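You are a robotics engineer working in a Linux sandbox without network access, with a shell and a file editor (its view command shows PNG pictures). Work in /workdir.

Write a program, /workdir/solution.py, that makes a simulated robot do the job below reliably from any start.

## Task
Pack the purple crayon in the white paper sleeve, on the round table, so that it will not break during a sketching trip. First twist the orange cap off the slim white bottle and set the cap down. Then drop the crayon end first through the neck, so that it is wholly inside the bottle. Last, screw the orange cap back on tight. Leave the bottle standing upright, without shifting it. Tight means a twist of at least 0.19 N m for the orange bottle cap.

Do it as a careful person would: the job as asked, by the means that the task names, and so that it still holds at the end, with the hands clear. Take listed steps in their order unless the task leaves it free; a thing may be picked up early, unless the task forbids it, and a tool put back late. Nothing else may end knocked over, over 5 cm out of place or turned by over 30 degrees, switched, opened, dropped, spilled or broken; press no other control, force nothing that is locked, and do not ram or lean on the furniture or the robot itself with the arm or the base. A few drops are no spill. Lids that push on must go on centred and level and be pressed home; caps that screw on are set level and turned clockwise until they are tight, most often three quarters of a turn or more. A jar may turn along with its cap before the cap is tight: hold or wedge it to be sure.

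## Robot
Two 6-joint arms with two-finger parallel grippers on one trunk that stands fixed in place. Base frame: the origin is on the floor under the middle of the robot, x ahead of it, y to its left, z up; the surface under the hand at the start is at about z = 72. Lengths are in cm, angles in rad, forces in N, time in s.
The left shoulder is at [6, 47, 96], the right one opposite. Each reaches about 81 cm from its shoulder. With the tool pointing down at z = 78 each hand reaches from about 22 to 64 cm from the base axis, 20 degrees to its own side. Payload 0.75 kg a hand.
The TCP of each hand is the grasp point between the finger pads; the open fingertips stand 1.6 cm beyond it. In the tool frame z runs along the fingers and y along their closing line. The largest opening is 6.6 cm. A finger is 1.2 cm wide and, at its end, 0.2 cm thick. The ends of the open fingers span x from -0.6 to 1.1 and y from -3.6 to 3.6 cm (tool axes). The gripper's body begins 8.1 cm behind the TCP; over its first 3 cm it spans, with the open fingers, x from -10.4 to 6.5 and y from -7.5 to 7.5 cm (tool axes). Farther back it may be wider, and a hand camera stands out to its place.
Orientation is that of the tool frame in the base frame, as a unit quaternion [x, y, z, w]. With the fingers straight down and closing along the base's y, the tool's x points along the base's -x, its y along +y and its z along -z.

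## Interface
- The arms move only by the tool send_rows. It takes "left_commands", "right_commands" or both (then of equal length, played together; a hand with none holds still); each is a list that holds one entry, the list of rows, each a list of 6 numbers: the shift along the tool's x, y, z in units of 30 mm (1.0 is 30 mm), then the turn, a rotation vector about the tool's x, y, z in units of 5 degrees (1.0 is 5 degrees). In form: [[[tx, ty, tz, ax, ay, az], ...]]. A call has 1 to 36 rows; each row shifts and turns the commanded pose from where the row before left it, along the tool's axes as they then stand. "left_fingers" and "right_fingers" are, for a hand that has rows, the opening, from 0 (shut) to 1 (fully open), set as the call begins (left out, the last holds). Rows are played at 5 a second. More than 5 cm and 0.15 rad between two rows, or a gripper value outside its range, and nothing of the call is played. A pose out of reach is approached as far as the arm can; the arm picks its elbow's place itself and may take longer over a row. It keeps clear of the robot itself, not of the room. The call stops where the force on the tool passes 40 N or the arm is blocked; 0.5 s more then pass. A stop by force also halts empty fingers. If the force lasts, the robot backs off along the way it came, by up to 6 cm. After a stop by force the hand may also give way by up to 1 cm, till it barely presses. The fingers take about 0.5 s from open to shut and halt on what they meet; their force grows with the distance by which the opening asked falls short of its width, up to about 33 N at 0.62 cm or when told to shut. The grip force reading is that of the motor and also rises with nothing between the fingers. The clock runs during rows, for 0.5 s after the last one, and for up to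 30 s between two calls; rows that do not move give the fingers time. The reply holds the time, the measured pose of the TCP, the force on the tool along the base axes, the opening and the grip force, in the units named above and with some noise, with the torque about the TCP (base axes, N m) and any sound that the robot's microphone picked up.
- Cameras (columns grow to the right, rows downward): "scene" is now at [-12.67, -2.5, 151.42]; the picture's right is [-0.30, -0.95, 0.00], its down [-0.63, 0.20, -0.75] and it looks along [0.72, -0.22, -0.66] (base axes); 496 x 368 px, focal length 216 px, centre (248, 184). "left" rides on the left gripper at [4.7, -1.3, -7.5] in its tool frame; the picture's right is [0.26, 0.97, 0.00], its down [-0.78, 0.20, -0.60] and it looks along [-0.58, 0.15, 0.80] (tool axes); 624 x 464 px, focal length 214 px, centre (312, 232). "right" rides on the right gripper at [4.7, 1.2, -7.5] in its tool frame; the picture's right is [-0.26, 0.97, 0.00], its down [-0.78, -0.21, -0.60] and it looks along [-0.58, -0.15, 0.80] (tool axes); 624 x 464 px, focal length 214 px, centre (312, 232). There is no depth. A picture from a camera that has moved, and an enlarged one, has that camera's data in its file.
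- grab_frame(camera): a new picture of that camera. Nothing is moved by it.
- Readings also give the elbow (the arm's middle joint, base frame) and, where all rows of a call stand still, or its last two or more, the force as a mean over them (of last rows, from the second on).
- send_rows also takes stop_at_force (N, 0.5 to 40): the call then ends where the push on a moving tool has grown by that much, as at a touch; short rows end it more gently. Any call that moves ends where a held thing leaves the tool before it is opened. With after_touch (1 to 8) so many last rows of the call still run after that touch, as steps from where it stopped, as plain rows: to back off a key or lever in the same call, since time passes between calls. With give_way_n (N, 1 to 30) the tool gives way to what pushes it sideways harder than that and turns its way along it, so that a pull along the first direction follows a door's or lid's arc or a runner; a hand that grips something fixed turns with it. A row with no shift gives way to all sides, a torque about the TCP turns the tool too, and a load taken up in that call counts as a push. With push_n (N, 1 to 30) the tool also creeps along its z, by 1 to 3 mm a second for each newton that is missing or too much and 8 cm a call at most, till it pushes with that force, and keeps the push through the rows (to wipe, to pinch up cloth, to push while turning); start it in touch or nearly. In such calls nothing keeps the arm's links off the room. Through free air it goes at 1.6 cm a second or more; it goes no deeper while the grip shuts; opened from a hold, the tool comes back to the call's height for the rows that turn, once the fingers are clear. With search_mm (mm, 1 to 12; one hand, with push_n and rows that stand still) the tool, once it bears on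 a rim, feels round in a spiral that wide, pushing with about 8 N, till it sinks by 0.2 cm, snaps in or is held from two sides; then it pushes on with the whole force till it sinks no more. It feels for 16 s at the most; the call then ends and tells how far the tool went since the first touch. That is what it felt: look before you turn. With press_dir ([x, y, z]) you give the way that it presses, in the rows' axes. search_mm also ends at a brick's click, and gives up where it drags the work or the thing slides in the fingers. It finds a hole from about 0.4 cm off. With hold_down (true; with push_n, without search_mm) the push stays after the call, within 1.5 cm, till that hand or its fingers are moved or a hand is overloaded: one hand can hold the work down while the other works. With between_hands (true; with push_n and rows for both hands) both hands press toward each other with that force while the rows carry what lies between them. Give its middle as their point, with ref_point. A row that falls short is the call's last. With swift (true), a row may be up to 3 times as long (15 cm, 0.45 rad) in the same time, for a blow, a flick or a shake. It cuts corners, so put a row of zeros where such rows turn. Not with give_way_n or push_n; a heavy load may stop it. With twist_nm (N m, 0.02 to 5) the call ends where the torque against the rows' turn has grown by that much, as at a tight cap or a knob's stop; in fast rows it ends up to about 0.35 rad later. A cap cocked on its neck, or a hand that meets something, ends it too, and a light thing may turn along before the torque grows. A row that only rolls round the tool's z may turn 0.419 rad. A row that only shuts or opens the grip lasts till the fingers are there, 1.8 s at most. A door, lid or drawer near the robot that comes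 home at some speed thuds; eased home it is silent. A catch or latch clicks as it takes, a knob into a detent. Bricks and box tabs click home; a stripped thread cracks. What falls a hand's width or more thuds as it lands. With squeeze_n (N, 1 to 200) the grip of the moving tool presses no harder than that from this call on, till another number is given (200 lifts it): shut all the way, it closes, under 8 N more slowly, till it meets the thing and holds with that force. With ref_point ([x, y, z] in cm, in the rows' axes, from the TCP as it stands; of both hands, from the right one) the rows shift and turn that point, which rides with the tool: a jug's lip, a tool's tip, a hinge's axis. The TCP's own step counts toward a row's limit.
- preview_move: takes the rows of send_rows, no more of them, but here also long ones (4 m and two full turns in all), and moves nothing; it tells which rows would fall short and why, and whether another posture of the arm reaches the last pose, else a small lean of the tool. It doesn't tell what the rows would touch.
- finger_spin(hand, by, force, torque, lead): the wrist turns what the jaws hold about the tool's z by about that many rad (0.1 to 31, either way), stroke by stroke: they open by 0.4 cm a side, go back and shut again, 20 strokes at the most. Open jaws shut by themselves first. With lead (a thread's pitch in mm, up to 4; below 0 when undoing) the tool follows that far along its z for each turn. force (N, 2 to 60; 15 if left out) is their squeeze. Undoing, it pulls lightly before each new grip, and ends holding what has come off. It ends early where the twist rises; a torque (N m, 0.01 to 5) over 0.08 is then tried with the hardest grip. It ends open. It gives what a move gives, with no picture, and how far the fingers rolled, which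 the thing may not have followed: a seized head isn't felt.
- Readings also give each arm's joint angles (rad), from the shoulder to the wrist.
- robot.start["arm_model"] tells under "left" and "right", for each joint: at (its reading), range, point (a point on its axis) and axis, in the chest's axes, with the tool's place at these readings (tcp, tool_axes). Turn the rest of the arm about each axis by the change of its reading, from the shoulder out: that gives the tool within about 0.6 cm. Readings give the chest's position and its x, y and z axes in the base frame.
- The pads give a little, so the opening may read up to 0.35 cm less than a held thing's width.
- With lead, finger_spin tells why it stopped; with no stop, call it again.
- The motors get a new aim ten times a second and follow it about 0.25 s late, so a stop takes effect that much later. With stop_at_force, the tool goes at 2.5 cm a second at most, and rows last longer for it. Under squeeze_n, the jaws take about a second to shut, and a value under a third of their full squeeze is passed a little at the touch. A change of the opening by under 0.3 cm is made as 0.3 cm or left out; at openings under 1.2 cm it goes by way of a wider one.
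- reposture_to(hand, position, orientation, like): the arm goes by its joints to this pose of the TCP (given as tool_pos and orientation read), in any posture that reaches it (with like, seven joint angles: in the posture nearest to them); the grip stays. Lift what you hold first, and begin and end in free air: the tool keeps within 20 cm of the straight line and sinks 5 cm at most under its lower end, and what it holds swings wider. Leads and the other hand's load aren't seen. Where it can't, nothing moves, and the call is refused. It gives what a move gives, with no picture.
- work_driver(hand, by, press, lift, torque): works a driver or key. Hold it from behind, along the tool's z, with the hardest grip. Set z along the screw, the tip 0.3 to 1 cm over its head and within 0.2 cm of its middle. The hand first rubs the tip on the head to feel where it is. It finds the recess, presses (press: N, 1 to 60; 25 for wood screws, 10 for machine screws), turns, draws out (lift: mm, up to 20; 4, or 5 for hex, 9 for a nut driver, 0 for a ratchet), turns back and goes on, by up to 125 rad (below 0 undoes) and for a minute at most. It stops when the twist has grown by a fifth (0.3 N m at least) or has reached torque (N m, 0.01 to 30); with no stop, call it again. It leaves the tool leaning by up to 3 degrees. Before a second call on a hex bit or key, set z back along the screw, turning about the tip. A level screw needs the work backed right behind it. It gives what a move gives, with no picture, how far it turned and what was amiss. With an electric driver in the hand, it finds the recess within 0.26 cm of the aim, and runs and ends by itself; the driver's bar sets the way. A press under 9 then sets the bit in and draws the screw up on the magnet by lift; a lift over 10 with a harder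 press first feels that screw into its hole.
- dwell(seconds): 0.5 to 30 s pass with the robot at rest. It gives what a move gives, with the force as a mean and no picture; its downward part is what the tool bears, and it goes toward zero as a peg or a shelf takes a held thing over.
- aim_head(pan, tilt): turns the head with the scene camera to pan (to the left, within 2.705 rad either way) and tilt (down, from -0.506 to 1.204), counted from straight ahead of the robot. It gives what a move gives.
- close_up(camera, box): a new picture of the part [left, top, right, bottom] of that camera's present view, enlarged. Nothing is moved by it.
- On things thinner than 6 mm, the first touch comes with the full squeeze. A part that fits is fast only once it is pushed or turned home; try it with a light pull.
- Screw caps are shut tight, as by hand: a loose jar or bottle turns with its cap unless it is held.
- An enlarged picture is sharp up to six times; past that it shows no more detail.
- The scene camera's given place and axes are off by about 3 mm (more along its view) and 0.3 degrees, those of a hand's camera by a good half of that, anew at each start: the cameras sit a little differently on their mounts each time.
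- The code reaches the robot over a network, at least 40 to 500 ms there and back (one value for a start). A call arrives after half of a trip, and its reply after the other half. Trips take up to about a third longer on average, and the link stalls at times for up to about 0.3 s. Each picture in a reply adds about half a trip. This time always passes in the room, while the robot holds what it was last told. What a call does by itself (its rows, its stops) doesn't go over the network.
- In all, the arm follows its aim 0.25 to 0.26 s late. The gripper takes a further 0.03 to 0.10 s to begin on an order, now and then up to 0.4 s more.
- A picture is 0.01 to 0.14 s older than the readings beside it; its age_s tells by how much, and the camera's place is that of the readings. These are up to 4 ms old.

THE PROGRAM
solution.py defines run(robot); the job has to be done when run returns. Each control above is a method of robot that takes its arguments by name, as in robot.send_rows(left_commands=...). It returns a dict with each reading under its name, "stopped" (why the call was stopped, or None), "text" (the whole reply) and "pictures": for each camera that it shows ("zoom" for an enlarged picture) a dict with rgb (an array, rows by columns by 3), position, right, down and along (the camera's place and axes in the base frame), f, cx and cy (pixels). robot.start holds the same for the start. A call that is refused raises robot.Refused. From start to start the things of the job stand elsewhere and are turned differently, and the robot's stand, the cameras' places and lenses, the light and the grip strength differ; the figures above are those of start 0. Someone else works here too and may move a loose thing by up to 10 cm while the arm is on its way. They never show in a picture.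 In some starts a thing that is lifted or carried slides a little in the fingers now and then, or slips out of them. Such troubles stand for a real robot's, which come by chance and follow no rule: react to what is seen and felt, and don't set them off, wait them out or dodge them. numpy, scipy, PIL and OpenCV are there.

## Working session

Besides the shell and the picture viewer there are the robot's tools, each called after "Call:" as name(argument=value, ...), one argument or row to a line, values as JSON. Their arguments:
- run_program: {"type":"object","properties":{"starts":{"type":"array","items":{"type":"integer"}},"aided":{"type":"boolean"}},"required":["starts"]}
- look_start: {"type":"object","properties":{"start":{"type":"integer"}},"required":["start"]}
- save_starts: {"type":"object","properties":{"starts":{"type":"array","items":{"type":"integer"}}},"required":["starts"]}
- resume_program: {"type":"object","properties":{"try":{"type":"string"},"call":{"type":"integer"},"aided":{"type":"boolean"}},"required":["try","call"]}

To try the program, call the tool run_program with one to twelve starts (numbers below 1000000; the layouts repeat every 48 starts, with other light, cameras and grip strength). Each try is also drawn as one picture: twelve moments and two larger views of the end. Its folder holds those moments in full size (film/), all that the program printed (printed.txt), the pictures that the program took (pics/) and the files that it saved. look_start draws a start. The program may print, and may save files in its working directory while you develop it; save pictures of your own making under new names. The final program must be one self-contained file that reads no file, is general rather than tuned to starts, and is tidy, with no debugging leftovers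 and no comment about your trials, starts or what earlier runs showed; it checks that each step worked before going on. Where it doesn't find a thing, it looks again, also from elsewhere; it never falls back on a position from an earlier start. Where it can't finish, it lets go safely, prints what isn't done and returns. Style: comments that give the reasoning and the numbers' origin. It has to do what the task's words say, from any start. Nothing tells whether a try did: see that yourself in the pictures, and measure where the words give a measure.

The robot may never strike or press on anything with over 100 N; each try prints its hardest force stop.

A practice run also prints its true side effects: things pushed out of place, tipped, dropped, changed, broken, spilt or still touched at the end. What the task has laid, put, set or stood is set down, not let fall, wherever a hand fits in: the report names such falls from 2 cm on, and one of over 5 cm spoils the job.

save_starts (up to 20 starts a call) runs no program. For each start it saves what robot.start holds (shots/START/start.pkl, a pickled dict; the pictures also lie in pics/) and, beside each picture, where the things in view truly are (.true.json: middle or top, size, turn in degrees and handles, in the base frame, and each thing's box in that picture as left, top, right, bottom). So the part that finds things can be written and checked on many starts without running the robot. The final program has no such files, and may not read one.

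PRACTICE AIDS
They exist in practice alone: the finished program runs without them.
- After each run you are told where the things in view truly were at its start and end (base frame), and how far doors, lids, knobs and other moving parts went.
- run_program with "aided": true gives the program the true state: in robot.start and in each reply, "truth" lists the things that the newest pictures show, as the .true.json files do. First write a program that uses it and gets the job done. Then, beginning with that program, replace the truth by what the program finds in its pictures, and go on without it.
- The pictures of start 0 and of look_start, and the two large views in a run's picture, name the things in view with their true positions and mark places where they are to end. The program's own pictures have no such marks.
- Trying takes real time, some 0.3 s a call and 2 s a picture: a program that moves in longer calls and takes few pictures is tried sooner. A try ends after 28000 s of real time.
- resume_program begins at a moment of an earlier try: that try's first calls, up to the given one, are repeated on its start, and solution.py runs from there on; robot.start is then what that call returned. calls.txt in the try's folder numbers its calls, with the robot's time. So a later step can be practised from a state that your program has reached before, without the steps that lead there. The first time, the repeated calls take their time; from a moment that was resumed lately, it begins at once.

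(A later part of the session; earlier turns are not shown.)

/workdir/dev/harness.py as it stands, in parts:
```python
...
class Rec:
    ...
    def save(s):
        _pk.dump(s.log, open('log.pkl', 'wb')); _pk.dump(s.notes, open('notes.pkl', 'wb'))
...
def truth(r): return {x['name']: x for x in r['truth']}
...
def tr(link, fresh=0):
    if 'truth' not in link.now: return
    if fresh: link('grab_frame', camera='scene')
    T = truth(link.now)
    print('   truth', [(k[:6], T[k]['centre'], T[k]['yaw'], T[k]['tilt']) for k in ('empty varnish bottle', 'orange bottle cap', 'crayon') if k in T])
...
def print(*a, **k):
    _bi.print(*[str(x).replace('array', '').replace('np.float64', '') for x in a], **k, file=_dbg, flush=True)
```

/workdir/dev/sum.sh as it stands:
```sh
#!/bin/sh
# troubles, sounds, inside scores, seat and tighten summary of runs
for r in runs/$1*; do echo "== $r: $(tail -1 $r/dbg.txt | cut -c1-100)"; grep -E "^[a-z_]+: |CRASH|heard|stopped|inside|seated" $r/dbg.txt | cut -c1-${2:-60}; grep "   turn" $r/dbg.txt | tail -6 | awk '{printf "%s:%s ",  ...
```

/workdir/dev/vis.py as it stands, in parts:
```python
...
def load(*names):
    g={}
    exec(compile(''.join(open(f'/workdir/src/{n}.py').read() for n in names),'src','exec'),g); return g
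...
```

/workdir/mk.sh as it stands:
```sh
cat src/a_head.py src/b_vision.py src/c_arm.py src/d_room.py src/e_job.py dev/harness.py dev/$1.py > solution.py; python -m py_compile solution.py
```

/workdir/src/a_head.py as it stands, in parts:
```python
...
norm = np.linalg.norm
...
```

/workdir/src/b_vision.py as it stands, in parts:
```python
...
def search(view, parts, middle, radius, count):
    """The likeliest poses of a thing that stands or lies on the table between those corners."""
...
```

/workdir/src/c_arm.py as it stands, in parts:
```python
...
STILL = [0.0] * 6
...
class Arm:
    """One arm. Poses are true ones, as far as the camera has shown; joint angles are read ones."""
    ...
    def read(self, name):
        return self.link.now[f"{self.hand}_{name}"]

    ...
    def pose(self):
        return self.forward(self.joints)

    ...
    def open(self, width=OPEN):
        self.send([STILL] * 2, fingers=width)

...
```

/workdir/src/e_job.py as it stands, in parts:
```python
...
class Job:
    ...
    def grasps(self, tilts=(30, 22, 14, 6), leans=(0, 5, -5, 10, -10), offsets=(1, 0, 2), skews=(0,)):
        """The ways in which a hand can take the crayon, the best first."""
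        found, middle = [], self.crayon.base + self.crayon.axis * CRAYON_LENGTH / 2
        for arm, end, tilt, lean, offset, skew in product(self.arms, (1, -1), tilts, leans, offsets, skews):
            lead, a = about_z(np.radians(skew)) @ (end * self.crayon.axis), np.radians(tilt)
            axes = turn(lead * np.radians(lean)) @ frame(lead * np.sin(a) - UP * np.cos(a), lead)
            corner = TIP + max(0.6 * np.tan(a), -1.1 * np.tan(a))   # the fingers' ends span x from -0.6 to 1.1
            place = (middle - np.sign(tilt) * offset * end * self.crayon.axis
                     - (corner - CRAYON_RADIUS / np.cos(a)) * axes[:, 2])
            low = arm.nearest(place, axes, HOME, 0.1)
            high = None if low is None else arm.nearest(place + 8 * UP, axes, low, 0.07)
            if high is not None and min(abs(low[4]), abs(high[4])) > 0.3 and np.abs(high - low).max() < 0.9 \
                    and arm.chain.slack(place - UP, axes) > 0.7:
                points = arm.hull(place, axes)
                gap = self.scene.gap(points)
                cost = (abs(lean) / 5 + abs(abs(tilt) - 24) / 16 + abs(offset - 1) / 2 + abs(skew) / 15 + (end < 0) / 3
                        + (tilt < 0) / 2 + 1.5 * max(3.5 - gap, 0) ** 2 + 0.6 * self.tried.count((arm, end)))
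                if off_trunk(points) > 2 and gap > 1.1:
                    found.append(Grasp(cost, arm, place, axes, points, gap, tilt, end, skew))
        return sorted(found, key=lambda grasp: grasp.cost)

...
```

```bash
cd /workdir && for r in 040_start123 040_start61; do echo $r; grep -v "  sight\|   turn\|travel\|settle\|locate\|sink" runs/$r/dbg.txt | sed -n '/draw in/,/hold/p' | cut -c1-200 | head -8; done; sh dev/sum.sh 040 70 | grep -v "heard: thud"; sed -n '/== done drop/,$p' runs/040_start123/dbg.txt | grep -v "travel\|settle\|locate\|sink" | cut -c1-190
```

```text
040_start123
draw in left 5.624999999999999 -42 55 4.49311719858609 [-7.5  -2.78  0.  ]
uncap: the crayon is not where it was
draw in left 12.00775893699989 -42 55 1.8301179808142352 [-7.95 -0.86  0.  ]
uncap: the left fingers read 0.0 cm on a thing of 0.84 cm
draw in left 12.190530089119243 -42 55 1.60869884486557 [-7.96 -0.77  0.  ]
#59 crayon left t 88.1 pos [56.81  2.92 74.11] F [-2.9, 4.0, 4.5] M [-0.35, -0.07, -0.38] w 1.29 8.2 q [0.819, 1.1, 0.0, 1.026, -0.869, 0.471, 1.11]
   truth [('empty ', [49.4, -19.2, 79.5], -1.0, 0), ('crayon', [57.7, 2.2, 72.4], -64.0, 124)]
   truth [('empty ', [49.4, -19.2, 79.5], -1.0, 0), ('orange', [49.4, -19.2, 86.6], -1.0, 0), ('crayon', [56.9, 2.0, 72.4], -61.0, 34)]
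040_start61
draw in left 5.624999999999999 -42 -55 4.598085725733451 [-3.48 -7.21  0.  ]
#32 crayon left t 43.9 pos [47.36  4.36 74.12] F [4.7, -4.2, 2.6] M [-0.18, 0.27, -0.26] w 0.95 12.6 q [0.681, 0.897, 0.0, 1.471, 1.323, 0.422, -1.766]
   truth [('empty ', [41.5, -10.8, 79.5], -142.0, 0), ('orange', [41.5, -10.8, 86.6], -142.0, 0), ('crayon', [49.5, 3.0, 72.4], -29.0, 17)]
   truth [('empty ', [41.5, -10.8, 79.5], -142.0, 0), ('orange', [41.5, -10.8, 86.6], -142.0, 0), ('crayon', [49.3, 2.5, 72.4], -30.0, 90)]
#64 hold left t 84.7 pos [ 41.13 -10.68  81.26] F [-4.5, 9.9, 5.6] M [0.26, 0.12, -0.07] w 2.69 33.2 q [1.03, 1.023, 0.0, 1.403, -0.04, -0.705, 0.021]
== runs/040_start123: The crayon is packed and the cap is tight.
uncap: the crayon is not where it was
uncap: the left fingers read 0.0 cm on a thing of 0.84 cm
    inside [0.73 0.98 0.98 0.94 0.88]
#240 seated 13.72 right t 361.0 pos [ 46.67 -12.23  87.86] F [-5.3, -3
3.90:0.07 4.20:0.12 4.50:0.22 4.58:0.29 4.66:0.31 4.74:0.38 
== runs/040_start61: The crayon is packed and the cap is tight.
    inside [0.71 1.   0.96 0.88 0.92]
#181 seated 13.62 right t 249.5 pos [ 41.47 -10.82  87.84] F [5.6, 5.7
3.90:0.13 4.20:0.07 4.50:0.19 4.58:0.27 4.66:0.37 4.74:0.40 
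== done drop the crayon in
#222 hold left t 335.7 pos [ 46.65 -12.26  81.6 ] F [-9.6, 14.3, 7.5] M [0.07, 0.01, 0.04] w 2.72 32.7 q [0.977, 1.114, 0.0, 1.176, -0.051, -0.571, -0.035]
   truth [('empty ', [46.9, -12.0, 79.5], 45.0, 1), ('orange', [37.5, -26.4, 73.2], 104.0, 0), ('crayon', [46.8, -12.2, 77.0], 81.0, 94)]
#229 cap picked right t 345.4 pos [ 37.2  -26.61  74.13] F [0.3, 0.4, 0.2] M [-0.08, 0.09, 0.03] w 2.98 33.1 q [0.553, 0.536, 0.0, 2.004, 0.065, 0.6, -2.808]
   truth [('empty ', [46.9, -12.1, 79.6], 45.0, 1), ('orange', [37.5, -26.4, 73.2], 104.0, 0), ('crayon', [46.8, -12.3, 77.1], 80.0, 94)]
  seat 0 [0.03 0.07 2.01] [ 0.3 -0.1] off [-1.44 -1.25 -0.02] 18.97 [ 46.69 -12.2   72.16] [-0.4 -0.5] [0.98] [0.85 0.59]
   truth [('empty ', [46.9, -12.1, 79.6], 45.0, 1), ('orange', [45.3, -13.4, 92.2], 111.0, 1), ('crayon', [46.8, -12.3, 77.0], 80.0, 94)]
  seat 0 [-0.04  0.09  1.95] [0.2 0. ] off [-0.13  0.01 -0.  ] 15.56 [ 46.71 -12.18  72.19] [-0.3 -0.5] [0.96] [0.84 0.  ]
   truth [('empty ', [46.9, -12.1, 79.5], 45.0, 1), ('orange', [46.7, -12.1, 88.8], 111.0, 1), ('crayon', [46.8, -12.3, 77.0], 80.0, 94)]
#240 seated 13.72 right t 361.0 pos [ 46.67 -12.23  87.86] F [-5.3, -3.8, 2.0] M [0.01, -0.02, 0.01] w 2.98 33.1 q [0.682, 0.71, 0.0, 1.1, 0.061, 1.311, -2.798]
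   truth [('empty ', [47.0, -12.0, 79.5], 45.0, 0), ('orange', [46.9, -12.1, 86.9], 111.0, 0), ('crayon', [46.8, -12.3, 77.0], 83.0, 94)]
   turn 0.30 twist 0.13 z 87.80 [4.7, 4.9, 3.4]
   turn 0.60 twist 0.11 z 87.77 [15.2, 11.6, 7.9]
   turn 0.90 twist 0.06 z 87.76 [-1.5, -2.7, 1.1]
   turn 1.20 twist 0.04 z 87.75 [0.6, -0.4, 1.9]
   turn 1.50 twist 0.11 z 87.73 [2.2, 1.6, 3.4]
   turn 1.80 twist 0.09 z 87.72 [4.2, 2.6, 4.3]
   turn 2.10 twist 0.08 z 87.70 [-3.0, -3.7, 0.3]
   turn 2.40 twist 0.10 z 87.71 [-7.3, -6.9, 1.7]
   turn 2.70 twist 0.10 z 87.68 [6.0, 5.2, 3.3]
   turn 3.00 twist 0.10 z 87.66 [-0.7, -0.4, 2.8]
   turn 3.30 twist 0.10 z 87.63 [-1.0, -0.4, 2.5]
   turn 3.60 twist 0.06 z 87.62 [-16.5, -13.5, 0.2]
   turn 3.90 twist 0.07 z 87.61 [-7.0, -4.6, 0.4]
   turn 4.20 twist 0.12 z 87.60 [-7.6, -5.2, -0.2]
   turn 4.50 twist 0.22 z 87.58 [1.5, -0.8, 1.6]
   turn 4.58 twist 0.29 z 87.57 [0.6, -0.8, 1.3]
   turn 4.66 twist 0.31 z 87.55 [-12.6, -11.3, -0.4]
   turn 4.74 twist 0.38 z 87.54 [-1.9, -1.0, 0.7]
   truth [('empty ', [46.9, -12.0, 79.5], 41.0, 1), ('orange', [46.8, -12.1, 86.6], -159.0, 2), ('crayon', [46.8, -12.1, 77.0], 77.0, 95)]
   truth [('empty ', [46.9, -11.9, 79.5], 42.0, 0), ('orange', [46.9, -11.9, 86.6], -157.0, 0), ('crayon', [46.8, -12.1, 77.0], 93.0, 93)]
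== done screw the cap on tight
#280 hold right t 424.4 pos [ 46.55 -12.07  81.36] F [-5.9, -4.3, 5.2] M [-0.21, 0.27, -0.05] w 2.81 33.3 q [0.686, 0.634, 0.0, 2.059, 0.052, -0.691, -0.014]
   truth [('empty ', [47.0, -11.9, 79.6], 42.0, 1), ('orange', [47.1, -12.1, 86.7], -157.0, 1), ('crayon', [46.9, -12.1, 77.1], 90.0, 93)]
#287 carried right t 435.6 pos [ 49.31 -19.07  81.23] F [1.5, 0.0, 4.9] M [-0.26, 0.32, -0.06] w 2.81 33.3 q [0.545, 0.625, 0.0, 2.143, 0.049, -0.796, -0.017]
   truth [('empty ', [49.7, -19.0, 79.5], 34.0, 2), ('orange', [50.0, -18.9, 86.6], -165.0, 2), ('crayon', [49.8, -19.2, 77.0], 121.0, 88)]
#292 carried right t 443.4 pos [ 49.27 -19.07  81.2 ] F [-2.9, -2.1, 3.4] M [0.01, -0.02, -0.01] w 2.81 33.0 q [0.545, 0.635, 0.0, 2.147, 0.045, -0.829, -0.017]
   truth [('empty ', [49.7, -19.0, 79.5], 34.0, 1), ('orange', [49.9, -18.9, 86.6], -165.0, 1), ('crayon', [49.8, -19.2, 77.0], 118.0, 89)]
#297 carried right t 451.4 pos [ 49.29 -19.14  81.17] F [-3.3, -0.6, 1.6] M [0.16, -0.42, -0.1] w 2.81 33.0 q [0.541, 0.648, 0.0, 2.15, 0.035, -0.869, -0.016]
   truth [('empty ', [49.7, -19.0, 79.5], 34.0, 1), ('orange', [49.9, -19.0, 86.6], -165.0, 1), ('crayon', [49.8, -19.2, 77.0], 115.0, 89)]
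   truth [('empty ', [49.7, -19.0, 79.5], 34.0, 0), ('orange', [49.7, -19.0, 86.6], -165.0, 0), ('crayon', [49.6, -19.3, 77.0], 88.0, 92)]
The crayon is packed and the cap is tight.
```

```bash
cd /workdir && sed -n '1,/== done drop/p' runs/040_start123/dbg.txt | grep "truth\|^#\|^[a-z=]" | cut -c1-150 | sed 's/F \[.*//' | head -60; python - <<'EOF'
p='/workdir/src/e_job.py'; s=open(p).read()
s=s.replace("abs(skew) / 15 +","(skew / 20) ** 2 +")
open(p,'w').write(s)
EOF
```

```text
draw in left 5.624999999999999 -42 55 4.49311719858609 [-7.5  -2.78  0.  ]
uncap: the crayon is not where it was
draw in left 12.00775893699989 -42 55 1.8301179808142352 [-7.95 -0.86  0.  ]
uncap: the left fingers read 0.0 cm on a thing of 0.84 cm
draw in left 12.190530089119243 -42 55 1.60869884486557 [-7.96 -0.77  0.  ]
#59 crayon left t 88.1 pos [56.81  2.92 74.11] 
   truth [('empty ', [49.4, -19.2, 79.5], -1.0, 0), ('crayon', [57.7, 2.2, 72.4], -64.0, 124)]
   truth [('empty ', [49.4, -19.2, 79.5], -1.0, 0), ('orange', [49.4, -19.2, 86.6], -1.0, 0), ('crayon', [56.9, 2.0, 72.4], -61.0, 34)]
draw in left 8.177959975739647 -42 55 3.4555779653801717 [-7.97 -0.69  0.  ]
#77 crayon left t 119.0 pos [54.41  3.79 73.77] 
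   truth [('empty ', [49.4, -19.2, 79.5], -1.0, 0), ('crayon', [59.4, 2.9, 72.4], -16.0, 48)]
   truth [('empty ', [49.4, -19.2, 79.5], -1.0, 0), ('orange', [49.4, -19.2, 86.6], -1.0, 0), ('crayon', [51.7, 2.5, 72.4], -10.0, 53)]
#107 hold right t 160.9 pos [ 49.   -19.44  81.44] 
   truth [('empty ', [49.5, -19.3, 79.7], -1.0, 1), ('orange', [49.5, -19.4, 86.8], -1.0, 1), ('crayon', [51.7, 2.5, 72.4], -10.0, 53)]
#114 carried right t 171.9 pos [ 47.34 -13.15  81.28] 
   truth [('empty ', [47.9, -12.9, 79.5], 5.0, 2), ('orange', [48.1, -12.9, 86.6], 5.0, 2), ('crayon', [51.7, 2.5, 72.4], -10.0, 53)]
#129 hold left t 195.3 pos [ 47.46 -13.45  82.03] 
   truth [('empty ', [47.7, -13.2, 80.0], 5.0, 1), ('orange', [47.6, -13.2, 87.1], 5.0, 1), ('crayon', [51.7, 2.5, 72.4], -10.0, 53)]
#136 cap right t 205.0 pos [ 47.5  -13.28  87.98] 
   truth [('empty ', [47.8, -13.2, 80.0], 5.0, 1), ('orange', [47.7, -13.2, 87.0], 5.0, 1), ('crayon', [51.7, 2.5, 72.4], -10.0, 53)]
#141 broke right t 212.0 pos [ 47.17 -13.28  87.7 ] 
   truth [('empty ', [47.5, -13.2, 79.6], 9.0, 1), ('orange', [47.4, -13.2, 86.8], 39.0, 1), ('crayon', [51.7, 2.5, 72.4], -10.0, 53)]
#147 undone right t 227.1 pos [ 46.9  -12.74  88.21] 
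   truth [('empty ', [47.1, -12.2, 79.6], 45.0, 3), ('orange', [47.3, -12.5, 87.0], 110.0, 1), ('crayon', [51.7, 2.5, 72.4], -10.0, 53)]
#149 lifted right t 229.3 pos [ 46.86 -12.83  89.28] 
#149  left t 229.3 pos [ 47.52 -13.4   81.63] 
   truth [('empty ', [47.1, -12.2, 79.6], 45.0, 3), ('orange', [47.3, -12.6, 88.1], 110.0, 1), ('crayon', [51.7, 2.5, 72.4], -10.0, 53)]
   truth [('empty ', [46.9, -11.9, 79.5], 45.0, 0), ('orange', [37.5, -26.4, 73.2], 104.0, 0), ('crayon', [51.7, 2.5, 72.4], -10.0, 53)]
== done take the cap off
grasp left 0.125 22 1 5.848494731113588
#180 crayon left t 275.9 pos [50.25  2.26 73.53] 
   truth [('empty ', [46.9, -11.9, 79.5], 45.0, 0), ('crayon', [51.7, 2.4, 72.4], -10.0, 54)]
   truth [('empty ', [46.9, -11.9, 79.5], 45.0, 0), ('orange', [37.5, -26.4, 73.2], 104.0, 0), ('crayon', [46.9, -11.9, 96.4], -77.0, 90)]
   truth [('empty ', [46.9, -11.9, 79.5], 45.0, 0), ('orange', [37.5, -26.4, 73.2], 104.0, 0), ('crayon', [46.9, -12.0, 92.8], -144.0, 89)]
   truth [('empty ', [46.9, -11.9, 79.5], 45.0, 0), ('orange', [37.5, -26.4, 73.2], 104.0, 0), ('crayon', [47.0, -12.0, 90.2], -101.0, 90)]
#200 inserted left t 303.9 pos [ 45.68 -11.73  89.81] 
   truth [('empty ', [46.9, -11.9, 79.5], 45.0, 0), ('orange', [37.5, -26.4, 73.2], 104.0, 0), ('crayon', [46.9, -12.0, 88.5], 92.0, 90)]
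== done drop the crayon in
```

```bash
cd /workdir && python - <<'EOF'
import pickle,numpy as np
log=pickle.load(open('runs/040_start123/log.pkl','rb'))
for i in range(124,152):
    n,_,k,r=log[i]
    T={t['name']:t for t in r.get('truth',[])}
    b=T.get('empty varnish bottle'); c=T.get('orange bottle cap')
    print(i,n,r.get('time_s'),[(a,len(v[0])) if 'comm' in a else (a,v) for a,v in k.items() if a!='box' and n=='send_rows'],'L',r.get('left_tool_pos'),r.get('left_grip_width'),r.get('left_moment'),'R',r.get('right_tool_pos'),r.get('right_grip_width'),r.get('right_moment'),b and (b['centre'],b['yaw']),c and c['yaw'])
EOF
cat > dev/an43.py <<'EOF'
import glob,re
for d in sorted(glob.glob('runs/03*')+glob.glob('runs/04*')):
    L=open(d+'/dbg.txt').read().split('\n'); out=[]
    for i,l in enumerate(L[:-2]):
        m=re.match(r'#\d+ (hold|cap|broke|undone) ',l)
        if m and 'picked' not in l:
            t=re.search(r"'empty ', \[(.*?)\], (.*?), (\d+)",L[i+1])
            if t: out.append((m.group(1),[float(x) for x in t.group(1).split(',')],float(t.group(2))))
    j=[i for i,o in enumerate(out) if o[0]=='cap']
    if j and len(out)>j[0]+2:
        a,b,c=out[j[0]:j[0]+3]; w=lambda x:(x+180)%360-180
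        print(d[5:],'z',a[1][2],'turn',w(b[2]-a[2]),w(c[2]-b[2]),'shift %.1f'%((c[1][0]-a[1][0])**2+(c[1][1]-a[1][1])**2)**.5,end=' | ')
EOF
python dev/an43.py
```

```text
124 reposture_to 187.5 [] L [41.53, -6.59, 83.08] 6.55 [0.42, 0.2, -0.07] R [23.93, -37.26, 103.91] 6.58 [0.07, -0.07, 0.0] ([47.7, -13.0, 79.5], 4.0) 4.0
125 close_up None [] L None None None R None None None ([47.7, -13.0, 79.5], 4.0) 4.0
126 send_rows 189.7 [('left_commands', 6)] L [44.21, -10.56, 81.54] 6.55 [0.36, 0.2, -0.05] R [23.94, -37.27, 103.95] 6.58 [0.09, -0.04, 0.03] ([47.7, -13.0, 79.5], 4.0) 4.0
127 send_rows 192.1 [('left_commands', 8)] L [46.43, -13.86, 81.17] 6.55 [-0.23, -0.09, 0.03] R [23.95, -37.27, 103.97] 6.58 [0.1, -0.01, 0.03] ([47.7, -13.0, 79.5], 4.0) 4.0
128 send_rows 194.4 [('left_commands', 6), ('squeeze_n', 30), ('left_fingers', 0.0)] L [46.46, -13.87, 81.21] 2.73 [-0.14, -0.03, 0.05] R [23.95, -37.27, 104.0] 6.58 [0.08, -0.08, 0.03] ([47.6, -13.0, 79.5], 5.0) 5.0
129 send_rows 195.3 [('left_commands', 1)] L [46.59, -14.06, 81.6] 2.73 [-0.02, 0.06, 0.03] R [23.95, -37.27, 104.0] 6.58 [0.07, -0.06, 0.03] ([47.7, -13.2, 79.9], 5.0) 5.0
130 grab_frame None [] L None None None R None None None ([47.7, -13.2, 80.0], 5.0) 5.0
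131 reposture_to 198.6 [] L [46.63, -14.05, 81.65] 2.73 [-0.09, 0.02, 0.07] R [45.57, -14.96, 93.72] 6.58 [-0.13, 0.33, 0.03] ([47.8, -13.2, 80.0], 5.0) 5.0
132 close_up None [] L None None None R None None None ([47.8, -13.2, 80.0], 5.0) 5.0
133 send_rows 200.9 [('right_commands', 6)] L [46.65, -14.06, 81.65] 2.72 [-0.06, 0.04, 0.07] R [47.54, -13.46, 89.12] 6.58 [0.06, -0.17, 0.02] ([47.8, -13.2, 80.0], 5.0) 5.0
134 close_up None [] L None None None R None None None ([47.8, -13.2, 80.0], 5.0) 5.0
135 send_rows 202.9 [('right_commands', 4)] L [46.67, -14.06, 81.64] 2.72 [-0.05, 0.03, 0.05] R [47.66, -13.39, 88.01] 6.58 [-0.09, 0.0, 0.0] ([47.8, -13.2, 80.0], 5.0) 5.0
136 send_rows 205.0 [('right_commands', 6), ('squeeze_n', 30), ('right_fingers', 0.0)] L [46.7, -14.06, 81.62] 2.72 [0.0, 0.06, 0.07] R [47.73, -13.31, 88.0] 2.92 [0.16, 0.13, 0.0] ([47.8, -13.2, 80.0], 5.0) 5.0
137 send_rows 205.9 [('right_commands', 1)] L [46.79, -13.93, 81.29] 2.72 [-0.42, -0.37, 0.05] R [47.76, -13.22, 87.69] 2.92 [-0.24, 0.44, 0.06] ([47.9, -13.1, 79.6], 5.0) 5.0
138 send_rows 207.6 [('right_commands', 5)] L [46.76, -13.92, 81.19] 2.67 [-0.16, -0.29, 0.33] R [47.68, -13.12, 87.57] 2.92 [-0.18, 0.43, -0.42] ([47.8, -13.0, 79.5], 10.0) 14.0
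139 send_rows 209.3 [('right_commands', 5)] L [46.75, -13.93, 81.19] 2.67 [0.18, 0.01, 0.21] R [47.65, -13.13, 87.58] 2.92 [0.26, -0.26, -0.25] ([47.8, -13.0, 79.5], 10.0) 27.0
140 send_rows 211.1 [('right_commands', 5)] L [46.75, -13.93, 81.18] 2.67 [0.13, -0.01, 0.0] R [47.63, -13.13, 87.59] 2.92 [0.08, 0.15, -0.08] ([47.8, -13.0, 79.5], 10.0) 39.0
141 send_rows 212.0 [('right_commands', 1)] L [46.45, -14.17, 81.29] 2.67 [0.4, 0.36, 0.04] R [47.4, -13.3, 87.73] 2.92 [0.44, -0.36, -0.1] ([47.5, -13.2, 79.6], 9.0) 39.0
142 grab_frame None [] L None None None R None None None ([47.5, -13.2, 79.6], 9.0) 39.0
143 send_rows 217.6 [('right_commands', 23)] L [46.54, -14.08, 81.24] 2.67 [-0.09, -0.05, 0.0] R [47.56, -13.32, 88.11] 2.92 [0.08, -0.17, -0.02] ([47.6, -13.1, 79.6], 9.0) -34.0
144 send_rows 218.9 [('right_commands', 2), ('right_fingers', 0.6818181818181819)] L [46.54, -14.07, 81.21] 2.67 [-0.06, -0.05, -0.03] R [47.66, -13.34, 88.11] 4.52 [-0.13, 0.28, -0.05] ([47.6, -13.1, 79.5], 9.0) -50.0
145 send_rows 221.4 [('right_commands', 9)] L [46.56, -14.06, 81.18] 2.67 [0.03, 0.04, -0.05] R [47.73, -13.42, 88.12] 4.52 [-0.1, -0.01, 0.05] ([47.6, -13.1, 79.5], 9.0) -50.0
146 send_rows 223.6 [('right_commands', 6), ('squeeze_n', 30), ('right_fingers', 0.0)] L [46.56, -14.06, 81.18] 2.67 [0.03, 0.02, 0.03] R [47.64, -13.27, 88.14] 2.98 [0.33, 0.02, -0.05] ([47.6, -13.1, 79.5], 9.0) -50.0
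147 send_rows 227.1 [('right_commands', 14)] L [46.63, -13.99, 81.2] 2.47 [0.01, -0.02, -0.05] R [47.12, -12.77, 88.25] 2.98 [-0.11, 0.37, -0.01] ([47.1, -12.2, 79.6], 45.0) 110.0
148 grab_frame None [] L None None None R None None None ([47.1, -12.2, 79.6], 45.0) 110.0
149 send_rows 229.3 [('right_commands', 6)] L [46.64, -13.99, 81.2] 2.47 [-0.01, -0.03, 0.04] R [47.07, -12.85, 89.31] 2.98 [-0.17, 0.28, -0.01] ([47.1, -12.2, 79.6], 45.0) 110.0
150 grab_frame None [] L None None None R None None None ([47.1, -12.2, 79.6], 45.0) 110.0
151 send_rows 231.5 [('right_commands', 6)] L [46.64, -13.98, 81.2] 2.47 [-0.06, -0.02, 0.02] R [47.07, -12.78, 90.6] 2.98 [0.08, 0.05, -0.04] ([47.1, -12.2, 79.6], 45.0) 110.0
030_start16 z 79.7 turn 8.0 0.0 shift 0.1 | 030_start4 z 79.8 turn 0.0 0.0 shift 0.1 | 031_start10 z 79.6 turn 0.0 0.0 shift 0.1 | 031_start13 z 79.6 turn 15.0 -1.0 shift 0.4 | 031_start17 z 79.7 turn 0.0 0.0 shift 0.1 | 031_start19 z 79.6 turn 1.0 0.0 shift 0.1 | 031_start20 z 79.7 turn 3.0 0.0 shift 0.1 | 031_start23 z 79.7 turn 7.0 0.0 shift 0.2 | 031_start24 z 79.9 turn 9.0 0.0 shift 0.3 | 031_start25 z 79.8 turn 12.0 0.0 shift 0.4 | 031_start26 z 79.6 turn 0.0 0.0 shift 0.4 | 031_start8 z 79.7 turn 7.0 0.0 shift 0.1 | 032_start23 z 79.8 turn 7.0 0.0 shift 0.2 | 032_start24 z 79.7 turn 4.0 0.0 shift 0.1 | 033_start27 z 79.9 turn 3.0 -1.0 shift 0.1 | 033_start28 z 79.8 turn 0.0 0.0 shift 0.3 | 033_start29 z 79.6 turn 8.0 0.0 shift 0.2 | 033_start30 z 79.8 turn 0.0 -1.0 shift 0.1 | 033_start31 z 79.7 turn 3.0 1.0 shift 0.2 | 033_start32 z 79.8 turn 1.0 0.0 shift 0.0 | 033_start33 z 79.7 turn 0.0 0.0 shift 0.1 | 033_start49 z 79.7 turn 0.0 0.0 shift 0.1 | 033_start51 z 79.7 turn 0.0 -1.0 shift 0.1 | 033_start54 z 79.9 turn 0.0 0.0 shift 0.1 | 035_start27 z 79.9 turn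 7.0 0.0 shift 0.2 | 035_start29 z 79.7 turn 9.0 0.0 shift 0.3 | 036_start1 z 79.6 turn 0.0 0.0 shift 0.2 | 036_start75 z 80.0 turn 5.0 0.0 shift 0.2 | 037_start0 z 79.6 turn 0.0 0.0 shift 0.0 | 037_start28 z 79.8 turn 0.0 0.0 shift 0.1 | 037_start31 z 79.6 turn 4.0 0.0 shift 0.1 | 037_start50 z 79.7 turn 7.0 0.0 shift 0.2 | 037_start53 z 79.7 turn 1.0 -1.0 shift 0.1 | 037_start55 z 79.6 turn 1.0 0.0 shift 0.0 | 037_start57 z 79.7 turn 0.0 0.0 shift 0.1 | 037_start59 z 79.8 turn 6.0 0.0 shift 0.2 | 038_start123 z 79.6 turn 5.0 0.0 shift 0.1 | 038_start53 z 79.7 turn 7.0 0.0 shift 0.2 | 039_start123 z 79.7 turn 7.0 0.0 shift 0.2 | 039_start54 z 79.7 turn 0.0 0.0 shift 0.1 | 039_start61 z 79.6 turn 0.0 0.0 shift 0.1 | 040_start123 z 80.0 turn 4.0 36.0 shift 1.2 | 040_start61 z 79.7 turn 1.0 0.0 shift 0.1 | 
```

```bash
cd /workdir && cat > dev/an44.py <<'EOF'
import glob,re,numpy as np
for d in sorted(glob.glob('runs/03*')+glob.glob('runs/04*')):
    T=open(d+'/dbg.txt').read()
    seats=[(np.array(a.split(),float),np.array(b.split(),float)) for a,b in re.findall(r'seat \d \[(.*?)\] \[(.*?)\]',T)]
    hands=[np.array(eval(b))-np.array(eval(a)) for a,b in re.findall(r'in hand (\[\[.*?\]\]) -> (\[\[.*?\]\])',T)]
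    caps=re.findall(r"'orange', \[[^\]]*73\.\d\], [-\d.]+, (\d+)",T)
    print(d[5:].ljust(13),'cap',seats and (seats[0][0].round(1).tolist(),seats[0][1].tolist()),'crayon',[round(float(np.linalg.norm(h,axis=1).max()),1) for h in hands],set(caps))
EOF
python dev/an44.py
```

```text
030_start16   cap ([-0.1, -0.0, 1.9], [0.3, -0.6]) crayon [0.8, 0.2] {'1', '0'}
030_start4    cap ([0.1, 0.0, 2.1], [0.2, -0.0]) crayon [0.2, 0.2] {'0'}
031_start10   cap ([0.1, -0.0, 2.0], [0.5, -0.7]) crayon [0.6, 0.1] {'1', '0'}
031_start13   cap ([0.1, -0.0, 2.0], [0.2, -0.1]) crayon [0.3, 0.1] {'0'}
031_start17   cap ([0.0, 0.0, 2.0], [0.1, 0.1]) crayon [0.5, 0.1] {'1', '0'}
031_start19   cap ([0.1, 0.1, 1.9], [-0.3, 1.0]) crayon [0.3, 0.2] {'0', '3'}
031_start20   cap ([-0.0, 0.0, 2.0], [0.3, -0.3]) crayon [0.2, 0.1] {'1', '0'}
031_start23   cap [] crayon [0.4, 0.1, 0.5, 0.2, 0.5, 0.2, 0.5, 0.3] {'0'}
031_start24   cap [] crayon [0.6, 0.2, 0.2, 0.1, 0.2, 0.1, 0.1, 0.1] {'0'}
031_start25   cap ([-0.0, -0.0, 2.1], [0.1, -0.2]) crayon [0.3, 0.1] {'1', '0'}
031_start26   cap ([-0.0, -0.0, 1.9], [0.7, -1.1]) crayon [0.7, 0.1] {'1', '0'}
031_start8    cap ([0.0, 0.0, 1.8], [0.8, -1.1]) crayon [0.3, 0.1] {'2', '0'}
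032_start23   cap ([-0.1, 0.0, 1.9], [0.2, -0.2]) crayon [0.4, 0.1, 0.1, 0.0] {'1', '0'}
032_start24   cap ([0.1, -0.1, 1.9], [0.2, -0.6]) crayon [0.2, 0.2, 0.1, 0.1, 0.1] {'2', '0'}
033_start27   cap ([-0.0, -0.1, 2.0], [0.4, -0.6]) crayon [0.5, 0.1] {'1', '0'}
033_start28   cap [] crayon [2.0, 0.3, 0.1, 0.1] {'0'}
033_start29   cap [] crayon [0.6, 0.1] {'2', '0', '1'}
033_start30   cap ([0.0, -0.1, 2.0], [0.2, -0.3]) crayon [0.3, 0.3] {'0'}
033_start31   cap ([-0.2, -0.0, 1.9], [0.1, -0.3]) crayon [2.1, 0.2, 0.2, 0.1] {'0'}
033_start32   cap ([-0.0, -0.1, 2.0], [-0.1, 0.1]) crayon [0.1, 0.1] {'1', '0'}
033_start33   cap ([0.0, -0.0, 1.8], [-0.1, 0.5]) crayon [0.4, 0.2] {'2', '0'}
033_start49   cap ([-0.2, 0.0, 2.1], [0.3, -0.4]) crayon [0.9, 0.5, 0.1] {'1', '0'}
033_start51   cap ([0.0, 0.0, 2.1], [0.1, 0.1]) crayon [1.3, 1.3, 0.9, 0.9] {'1', '0'}
033_start54   cap ([-0.0, -0.0, 2.1], [0.1, -0.0]) crayon [1.1, 0.2] {'1', '0'}
034_start31   cap [] crayon [] set()
035_start27   cap ([0.1, -0.0, 2.1], [0.3, -0.2]) crayon [0.3, 0.1] {'0'}
035_start29   cap ([-0.1, -0.0, 2.0], [0.3, -0.3]) crayon [0.9, 0.2] {'0'}
036_start1    cap ([0.1, 0.0, 1.9], [0.0, 0.1]) crayon [0.8, 0.3] {'1', '0'}
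036_start75   cap ([0.2, 0.1, 1.9], [-0.0, 0.4]) crayon [0.1, 0.1] {'1', '0'}
037_start0    cap ([0.0, -0.0, 1.9], [-0.1, 0.3]) crayon [0.3, 0.1] {'1', '0'}
037_start28   cap ([-0.0, 0.1, 2.1], [0.2, 0.1]) crayon [0.3, 0.1] {'0'}
037_start31   cap ([0.0, -0.1, 1.8], [-0.1, 0.4]) crayon [2.0, 0.5] {'2', '0'}
037_start50   cap ([-0.0, -0.0, 1.9], [0.3, -0.3]) crayon [0.2, 0.1] {'0'}
037_start53   cap [] crayon [] {'0'}
037_start55   cap ([0.0, -0.0, 2.1], [0.1, -0.3]) crayon [0.4, 0.1] {'1', '0'}
037_start57   cap ([-0.1, -0.0, 2.1], [0.3, -0.2]) crayon [0.3, 0.1] {'0'}
037_start59   cap ([-0.1, -0.0, 1.8], [0.2, -0.3]) crayon [0.4, 0.1] {'0'}
038_start123  cap ([-0.0, 0.0, 1.9], [0.0, 0.2]) crayon [0.1, 0.1] {'1', '0'}
038_start53   cap ([0.0, -0.0, 2.0], [-0.1, 0.3]) crayon [0.3, 0.2] {'1', '0'}
039_start123  cap ([0.1, 0.1, 1.9], [0.2, 0.0]) crayon [0.2, 0.1] {'2', '0'}
039_start54   cap ([-0.0, -0.0, 2.2], [0.3, -0.3]) crayon [0.9, 0.2] {'0'}
039_start61   cap ([-0.1, -0.0, 2.1], [0.2, -0.7]) crayon [0.5, 0.1] {'1', '0'}
040_start123  cap ([0.0, 0.1, 2.0], [0.3, -0.1]) crayon [0.2, 0.1] {'0'}
040_start61   cap ([-0.0, -0.0, 2.0], [0.6, -0.9]) crayon [0.5, 0.1] {'1', '0'}
```

```bash
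cd /workdir && for r in 033_start51 037_start31; do grep -A1 "in hand\|dipped\|inserted\|crayon [lr]" runs/$r/dbg.txt | cut -c1-210 | grep -v "^--"; grep "held\|^grasp" runs/$r/dbg.txt; done
```

```text
#134 crayon left t 184.2 pos [43.94 13.31 73.37] F [-11.0, 8.7, 7.8] M [0.09, 0.35, -0.06] w 0.68 25.8 q [0.613, 0.969, 0.0, 1.169, 0.321, 1.215, 0.958]
   truth [('empty ', [47.9, -12.8, 79.5], -84.0, 0), ('crayon', [41.9, 12.6, 72.4], -152.0, 70)]
  in hand [[-3.09, -0.0, -0.2], [5.44, -0.0, 3.26]] -> [[-4.23, -0.4, -0.42], [4.16, -0.21, 3.02]] mid [-0.09 -0.41 10.7 ] lean [0.5 0.4] cross 35
   truth [('empty ', [47.9, -12.8, 79.5], -84.0, 0), ('orange', [54.3, -27.7, 73.2], 35.0, 0), ('crayon', [47.9, -12.9, 96.4], -77.0, 90)]
  in hand [[-4.23, -0.4, -0.42], [4.16, -0.21, 3.02]] -> [[-3.05, -0.25, 0.04], [5.37, 0.04, 3.46]] mid [0.02 0.21 4.15] lean [-0.2  0.8] cross 35
   truth [('empty ', [47.9, -12.8, 79.5], -84.0, 0), ('orange', [54.3, -27.7, 73.2], 35.0, 0), ('crayon', [47.9, -12.5, 91.1], -148.0, 89)]
  in hand [[-3.05, -0.25, 0.04], [5.37, 0.04, 3.46]] -> [[-3.88, -0.31, -0.3], [4.52, -0.03, 3.11]] mid [-0.04  0.03  6.56] lean [0.1 0.1] cross 35
   truth [('empty ', [47.9, -12.8, 79.5], -84.0, 0), ('orange', [54.3, -27.7, 73.2], 35.0, 0), ('crayon', [47.9, -12.6, 92.6], -115.0, 89)]
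  dipped [ 0.08 -0.04 -0.46]
   truth [('empty ', [47.9, -12.8, 79.5], -84.0, 0), ('orange', [54.3, -27.7, 73.2], 35.0, 0), ('crayon', [48.0, -12.7, 89.8], -107.0, 88)]
  in hand [[-3.88, -0.31, -0.3], [4.52, -0.03, 3.11]] -> [[-3.07, -0.28, 0.04], [5.36, -0.01, 3.46]] mid [0.05 0.01 5.19] lean [ 0.2 -0.2] cross 35
   truth [('empty ', [47.9, -12.8, 79.5], -84.0, 0), ('orange', [54.3, -27.7, 73.2], 35.0, 0), ('crayon', [48.0, -12.7, 92.2], -106.0, 89)]
  dipped [ 0.06  0.11 -1.16]
   truth [('empty ', [47.9, -12.8, 79.5], -84.0, 0), ('orange', [54.3, -27.7, 73.2], 35.0, 0), ('crayon', [48.0, -12.6, 90.4], -113.0, 88)]
#170 inserted left t 227.5 pos [ 47.6  -12.15  90.86] F [2.6, -5.4, -1.0] M [-0.09, 0.16, -0.23] w 0.68 25.9 q [1.114, 0.934, 0.0, 1.004, -1.473, 0.52, 1.717]
   truth [('empty ', [47.9, -12.8, 79.5], -84.0, 0), ('orange', [54.3, -27.7, 73.2], 35.0, 0), ('crayon', [48.0, -12.7, 89.1], -105.0, 88)]
grasp left 0.9348958 30 -1 7.672728725226187
grasp left 0.125 22 1 18.0652239895433
    held [0.15 0.24 0.  ] [0.95 0.65 0.92]
    held [-1.2   0.24  0.  ] [0.67 0.31 1.  ]
    held [ 0.15 -0.12  0.  ] [0.71 0.57 0.8 ]
    held [1.05 0.12 0.  ] [0.84 0.95 1.  ]
    held [0. 0. 0.] [0.89 0.85 1.  ]
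    held [-0.9  0.   0. ] [0.88 0.63 0.67]
    held [-0.45  0.    0.  ] [0.   0.51 0.92]
    held [-0.6   0.12  0.  ] [1.   0.61 0.8 ]
    held [0.9 0.  0. ] [0.95 0.9  0.94]
    held [0. 0. 0.] [0.69 0.94 1.  ]
#117 crayon left t 152.8 pos [30.69 10.47 74.09] F [-3.1, 4.4, 5.3] M [0.03, 0.1, 0.06] w 0.7 8.6 q [0.81, 0.764, 0.0, 1.611, 0.485, 0.904, 1.103]
   truth [('empty ', [47.6, -8.5, 79.5], -46.0, 0), ('crayon', [30.8, 8.3, 72.5], 43.0, 10)]
  in hand [[5.06, 0.0, 3.63], [-3.46, 0.0, 0.15]] -> [[4.29, -1.8, 3.49], [-3.56, -1.28, 0.19]] mid [-0.54 -1.28  9.94] lean [1.1 4.4] cross 44
   truth [('empty ', [47.6, -8.5, 79.5], -46.0, 0), ('orange', [50.5, -24.8, 73.2], 57.0, 0), ('crayon', [46.9, -9.9, 97.4], 92.0, 93)]
  in hand [[4.29, -1.8, 3.49], [-3.56, -1.28, 0.19]] -> [[4.37, -1.89, 3.48], [-3.94, -1.43, -0.06]] mid [ 0.03 -0.05  5.73] lean [-0.4 -0.1] cross 41
   truth [('empty ', [47.6, -8.5, 79.5], -46.0, 0), ('orange', [50.5, -24.8, 73.2], 57.0, 0), ('crayon', [47.6, -8.6, 92.8], 175.0, 91)]
  dipped [-0.17  0.08 -2.04]
   truth [('empty ', [47.6, -8.5, 79.5], -46.0, 0), ('orange', [50.5, -24.8, 73.2], 57.0, 0), ('crayon', [47.5, -8.4, 89.7], -63.0, 90)]
#136 inserted left t 175.7 pos [46.12 -6.12 89.57] F [2.1, -5.1, -1.7] M [-0.02, 0.01, 0.13] w 0.7 8.9 q [1.087, 0.843, 0.0, 1.237, 1.365, -0.443, -1.239]
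   truth [('empty ', [47.6, -8.5, 79.5], -46.0, 0), ('orange', [50.5, -24.8, 73.2], 57.0, 0), ('crayon', [47.5, -8.5, 88.4], 31.0, 90)]
grasp left 0.4583333333333333 22 -1 14.798963099551575
    held [-0.45  0.6   0.  ] [0.44 0.65 1.  ]
    held [-0.15 -0.48 -0.03] [0.61 0.25 1.  ]
    held [-0.3  0.   0. ] [0.91 0.62 0.88]
    held [-0.45  0.12  0.  ] [0.85 0.76 1.  ]
    held [-0.45  0.    0.  ] [0.89 0.84 0.  ]
```

```bash
cd /workdir && cat > dev/slip.py <<'EOF'

_mode = [None]; _fired = [0]
def _drop(arm):
    _fired[0] = 1
    print('FORCED DROP', _mode[0], arm.pose[0])
    w = arm.read('grip_width')
    arm.link('send_rows', **{arm.hand + '_commands': [[STILL] * 3], arm.hand + '_fingers': (w + 1.0) / 6.6})
    arm.link('send_rows', **{arm.hand + '_commands': [[STILL] * 6], arm.hand + '_fingers': 0.0})
    tr(arm.link, 1)
_line = Arm.line
def line(arm, *a, **k):
    _line(arm, *a, **k)
    if _fired[0] or not arm.load: return
    z = arm.pose[0][2]; crayon = len(arm.load) == 2
    if _mode[0] == 'lift' and crayon: _drop(arm)
    if _mode[0] == 'rim' and crayon and z > 88:
        _line(arm, arm.pose[0] + np.array([0, 0.9, 0])); _drop(arm)
    if _mode[0] == 'neck' and crayon and z > 88: _drop(arm)
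    if _mode[0] == 'capoff' and not crayon and z > 92: _drop(arm)
    if _mode[0] == 'capon' and not crayon and z < 82 and _job[0].packed: _drop(arm)
Arm.line = line
_job = [None]; _init = Job.__init__
def init(self, robot):
    _init(self, robot); _job[0] = self
    x = truth(robot.start)['empty varnish bottle']['centre']
    _mode[0] = {(34.9, -19.3): 'lift', (39.0, -15.7): 'rim', (42.6, -4.4): 'neck', (36.3, -7.4): 'capoff', (38.5, -16.3): 'capon'}[tuple(x[:2])]
Job.__init__ = init
_run = run
def run(robot):
    robot=Rec(robot)
    try: _run(robot)
    finally: robot.save()
EOF
sh mk.sh slip
```

```text
(no output)
```

Call:
run_program(
  starts=[28,9,11,5,1],
  aided=true,
)

```text
start 28: the program ran to its end; ended at 284 s after 220 calls; force stops 0; side effects: none; picture: runs/041_start28/film.png
truly, at the start (base frame, cm): empty varnish bottle middle [34.9, -19.3, 79.5], turned -38.0 degrees; crayon middle [31.7, -5.0, 72.4], turned 64.0 degrees; orange bottle cap middle [34.9, -19.3, 86.6], turned -38.0 degrees; white bottle cap middle [30.0, -40.0, 73.1], turned -135.0 degrees; water tub middle [39.7, -59.0, 78.2], turned -153.0 degrees; narrow white paintbrush middle [62.2, 11.1, 79.2], turned -157.0 degrees; black round paintbrush middle [67.0, 8.5, 84.4], turned -153.0 degrees; capped round paintbrush middle [68.4, 10.0, 85.7], turned -147.0 degrees
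truly, at the end (base frame, cm): empty varnish bottle middle [35.2, -19.5, 79.5], turned -38.0 degrees; crayon middle [35.2, -19.7, 77.0], turned -72.0 degrees; orange bottle cap middle [35.2, -19.5, 86.6], turned 175.0 degrees; white bottle cap middle [30.0, -40.0, 73.1], turned -135.0 degrees; water tub middle [39.7, -59.0, 78.2], turned -153.0 degrees
truly, parts that move: charcoal box tray slides from 0 (shut) to 82 (open) mm: 0 at the start, 0 to 0 on the way, 0 at the end

start 9: the program ran to its end; ended at 326 s after 235 calls; force stops 0; side effects: none; picture: runs/041_start9/film.png
truly, at the start (base frame, cm): empty varnish bottle middle [39.0, -15.7, 79.5], turned 86.0 degrees; crayon middle [31.5, 7.2, 72.4], turned -150.0 degrees; orange bottle cap middle [39.0, -15.7, 86.6], turned 86.0 degrees; narrow white paintbrush middle [62.2, 11.1, 79.2], turned -157.0 degrees; black round paintbrush middle [67.0, 8.5, 84.4], turned -153.0 degrees; capped round paintbrush middle [68.4, 10.0, 85.7], turned -147.0 degrees
truly, at the end (base frame, cm): empty varnish bottle middle [39.3, -15.6, 79.5], turned 85.0 degrees; crayon middle [39.2, -15.6, 77.0], turned -58.0 degrees; white bottle cap middle [30.0, -40.0, 73.1], turned -135.0 degrees; orange bottle cap middle [39.3, -15.6, 86.6], turned -63.0 degrees; water tub middle [39.7, -59.0, 78.2], turned -153.0 degrees

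start 11: the program ran to its end; ended at 269 s after 195 calls; force stops 0; side effects: none; picture: runs/041_start11/film.png
truly, at the start (base frame, cm): empty varnish bottle middle [42.6, -4.4, 79.5], turned -156.0 degrees; crayon middle [41.4, 9.0, 72.4], turned -36.0 degrees; orange bottle cap middle [42.6, -4.4, 86.6], turned -156.0 degrees; narrow white paintbrush middle [62.2, 11.1, 79.2], turned -157.0 degrees; wide orange flat paintbrush middle [65.4, 18.1, 83.9], turned -107.0 degrees; white bottle cap middle [30.0, -40.0, 73.1], turned -135.0 degrees; dark flat paintbrush middle [66.9, 16.8, 83.5], turned -115.0 degrees; black round paintbrush middle [67.0, 8.5, 84.4], turned -153.0 degrees; capped round paintbrush middle [68.4, 10.0, 85.7], turned -147.0 degrees; wide white paintbrush middle [65.2, 11.2, 79.3], turned -138.0 degrees; small dark flat paintbrush middle [66.5, 16.0, 81.7], turned -114.0 degrees; fine round paintbrush middle [67.3, 9.6, 83.2], turned -130.0 degrees; medium flat paintbrush middle [67.2, 14.9, 82.1], turned -99.0 degrees; brown round paintbrush middle [67.7, 9.9, 82.8], turned -130.0 degrees; orange round paintbrush middle [68.5, 12.0, 84.0], turned -142.0 degrees; red brush pot middle [63.2, 12.6, 77.0], turned -135.0 degrees
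truly, at the end (base frame, cm): empty varnish bottle middle [42.4, -4.6, 79.5], turned -169.0 degrees; crayon middle [42.4, -4.6, 77.0], turned -57.0 degrees; white bottle cap middle [30.0, -40.0, 73.1], turned -135.0 degrees; water tub middle [39.7, -59.0, 78.2], turned -153.0 degrees; orange bottle cap middle [42.4, -4.6, 86.6], turned 46.0 degrees; paint tube middle [54.6, -48.5, 72.7], turned 130.0 degrees

start 5: the program ran to its end; ended at 301 s after 326 calls; force stops 0; side effects: none; picture: runs/041_start5/film.png
truly, at the start (base frame, cm): empty varnish bottle middle [36.3, -7.4, 79.5], turned 33.0 degrees; crayon middle [49.4, 8.6, 72.4], turned -103.0 degrees; orange bottle cap middle [36.3, -7.4, 86.6], turned 33.0 degrees; white bottle cap middle [30.0, -40.0, 73.1], turned -135.0 degrees; narrow white paintbrush middle [62.2, 11.1, 79.2], turned -157.0 degrees; wide orange flat paintbrush middle [65.4, 18.1, 83.9], turned -107.0 degrees
truly, at the end (base frame, cm): empty varnish bottle middle [36.4, -7.6, 79.5], turned 33.0 degrees; crayon middle [36.4, -7.5, 77.0], turned -68.0 degrees; white bottle cap middle [30.0, -40.0, 73.1], turned -135.0 degrees; water tub middle [39.7, -59.0, 78.2], turned -153.0 degrees; orange bottle cap middle [29.8, -15.7, 73.6], turned 138.0 degrees; paint tube middle [54.6, -48.5, 72.7], turned 130.0 degrees

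start 1: the program ran to its end; ended at 359 s after 241 calls; force stops 0; side effects: none; picture: runs/041_start1/film.png
truly, at the start (base frame, cm): empty varnish bottle middle [38.5, -16.3, 79.5], turned 172.0 degrees; crayon middle [53.0, -12.5, 72.4], turned -70.0 degrees; orange bottle cap middle [38.5, -16.3, 86.6], turned 172.0 degrees; white bottle cap middle [33.5, -43.6, 73.1], turned -135.0 degrees; water tub middle [43.3, -62.5, 78.2], turned -153.0 degrees; narrow white paintbrush middle [65.7, 7.6, 79.2], turned -157.0 degrees; paint tube middle [58.1, -52.1, 72.7], turned 130.0 degrees
truly, at the end (base frame, cm): empty varnish bottle middle [38.4, -15.9, 79.5], turned -164.0 degrees; crayon middle [38.2, -15.7, 77.0], turned 109.0 degrees; orange bottle cap middle [38.4, -15.9, 86.6], turned 28.0 degrees; white bottle cap middle [33.5, -43.6, 73.1], turned -135.0 degrees; water tub middle [43.3, -62.5, 78.2], turned -153.0 degrees
truly, parts that move: charcoal box tray slides from 0 (shut) to 82 (open) mm: 0 at the start, 0 to 0 on the way, 0 at the end
```

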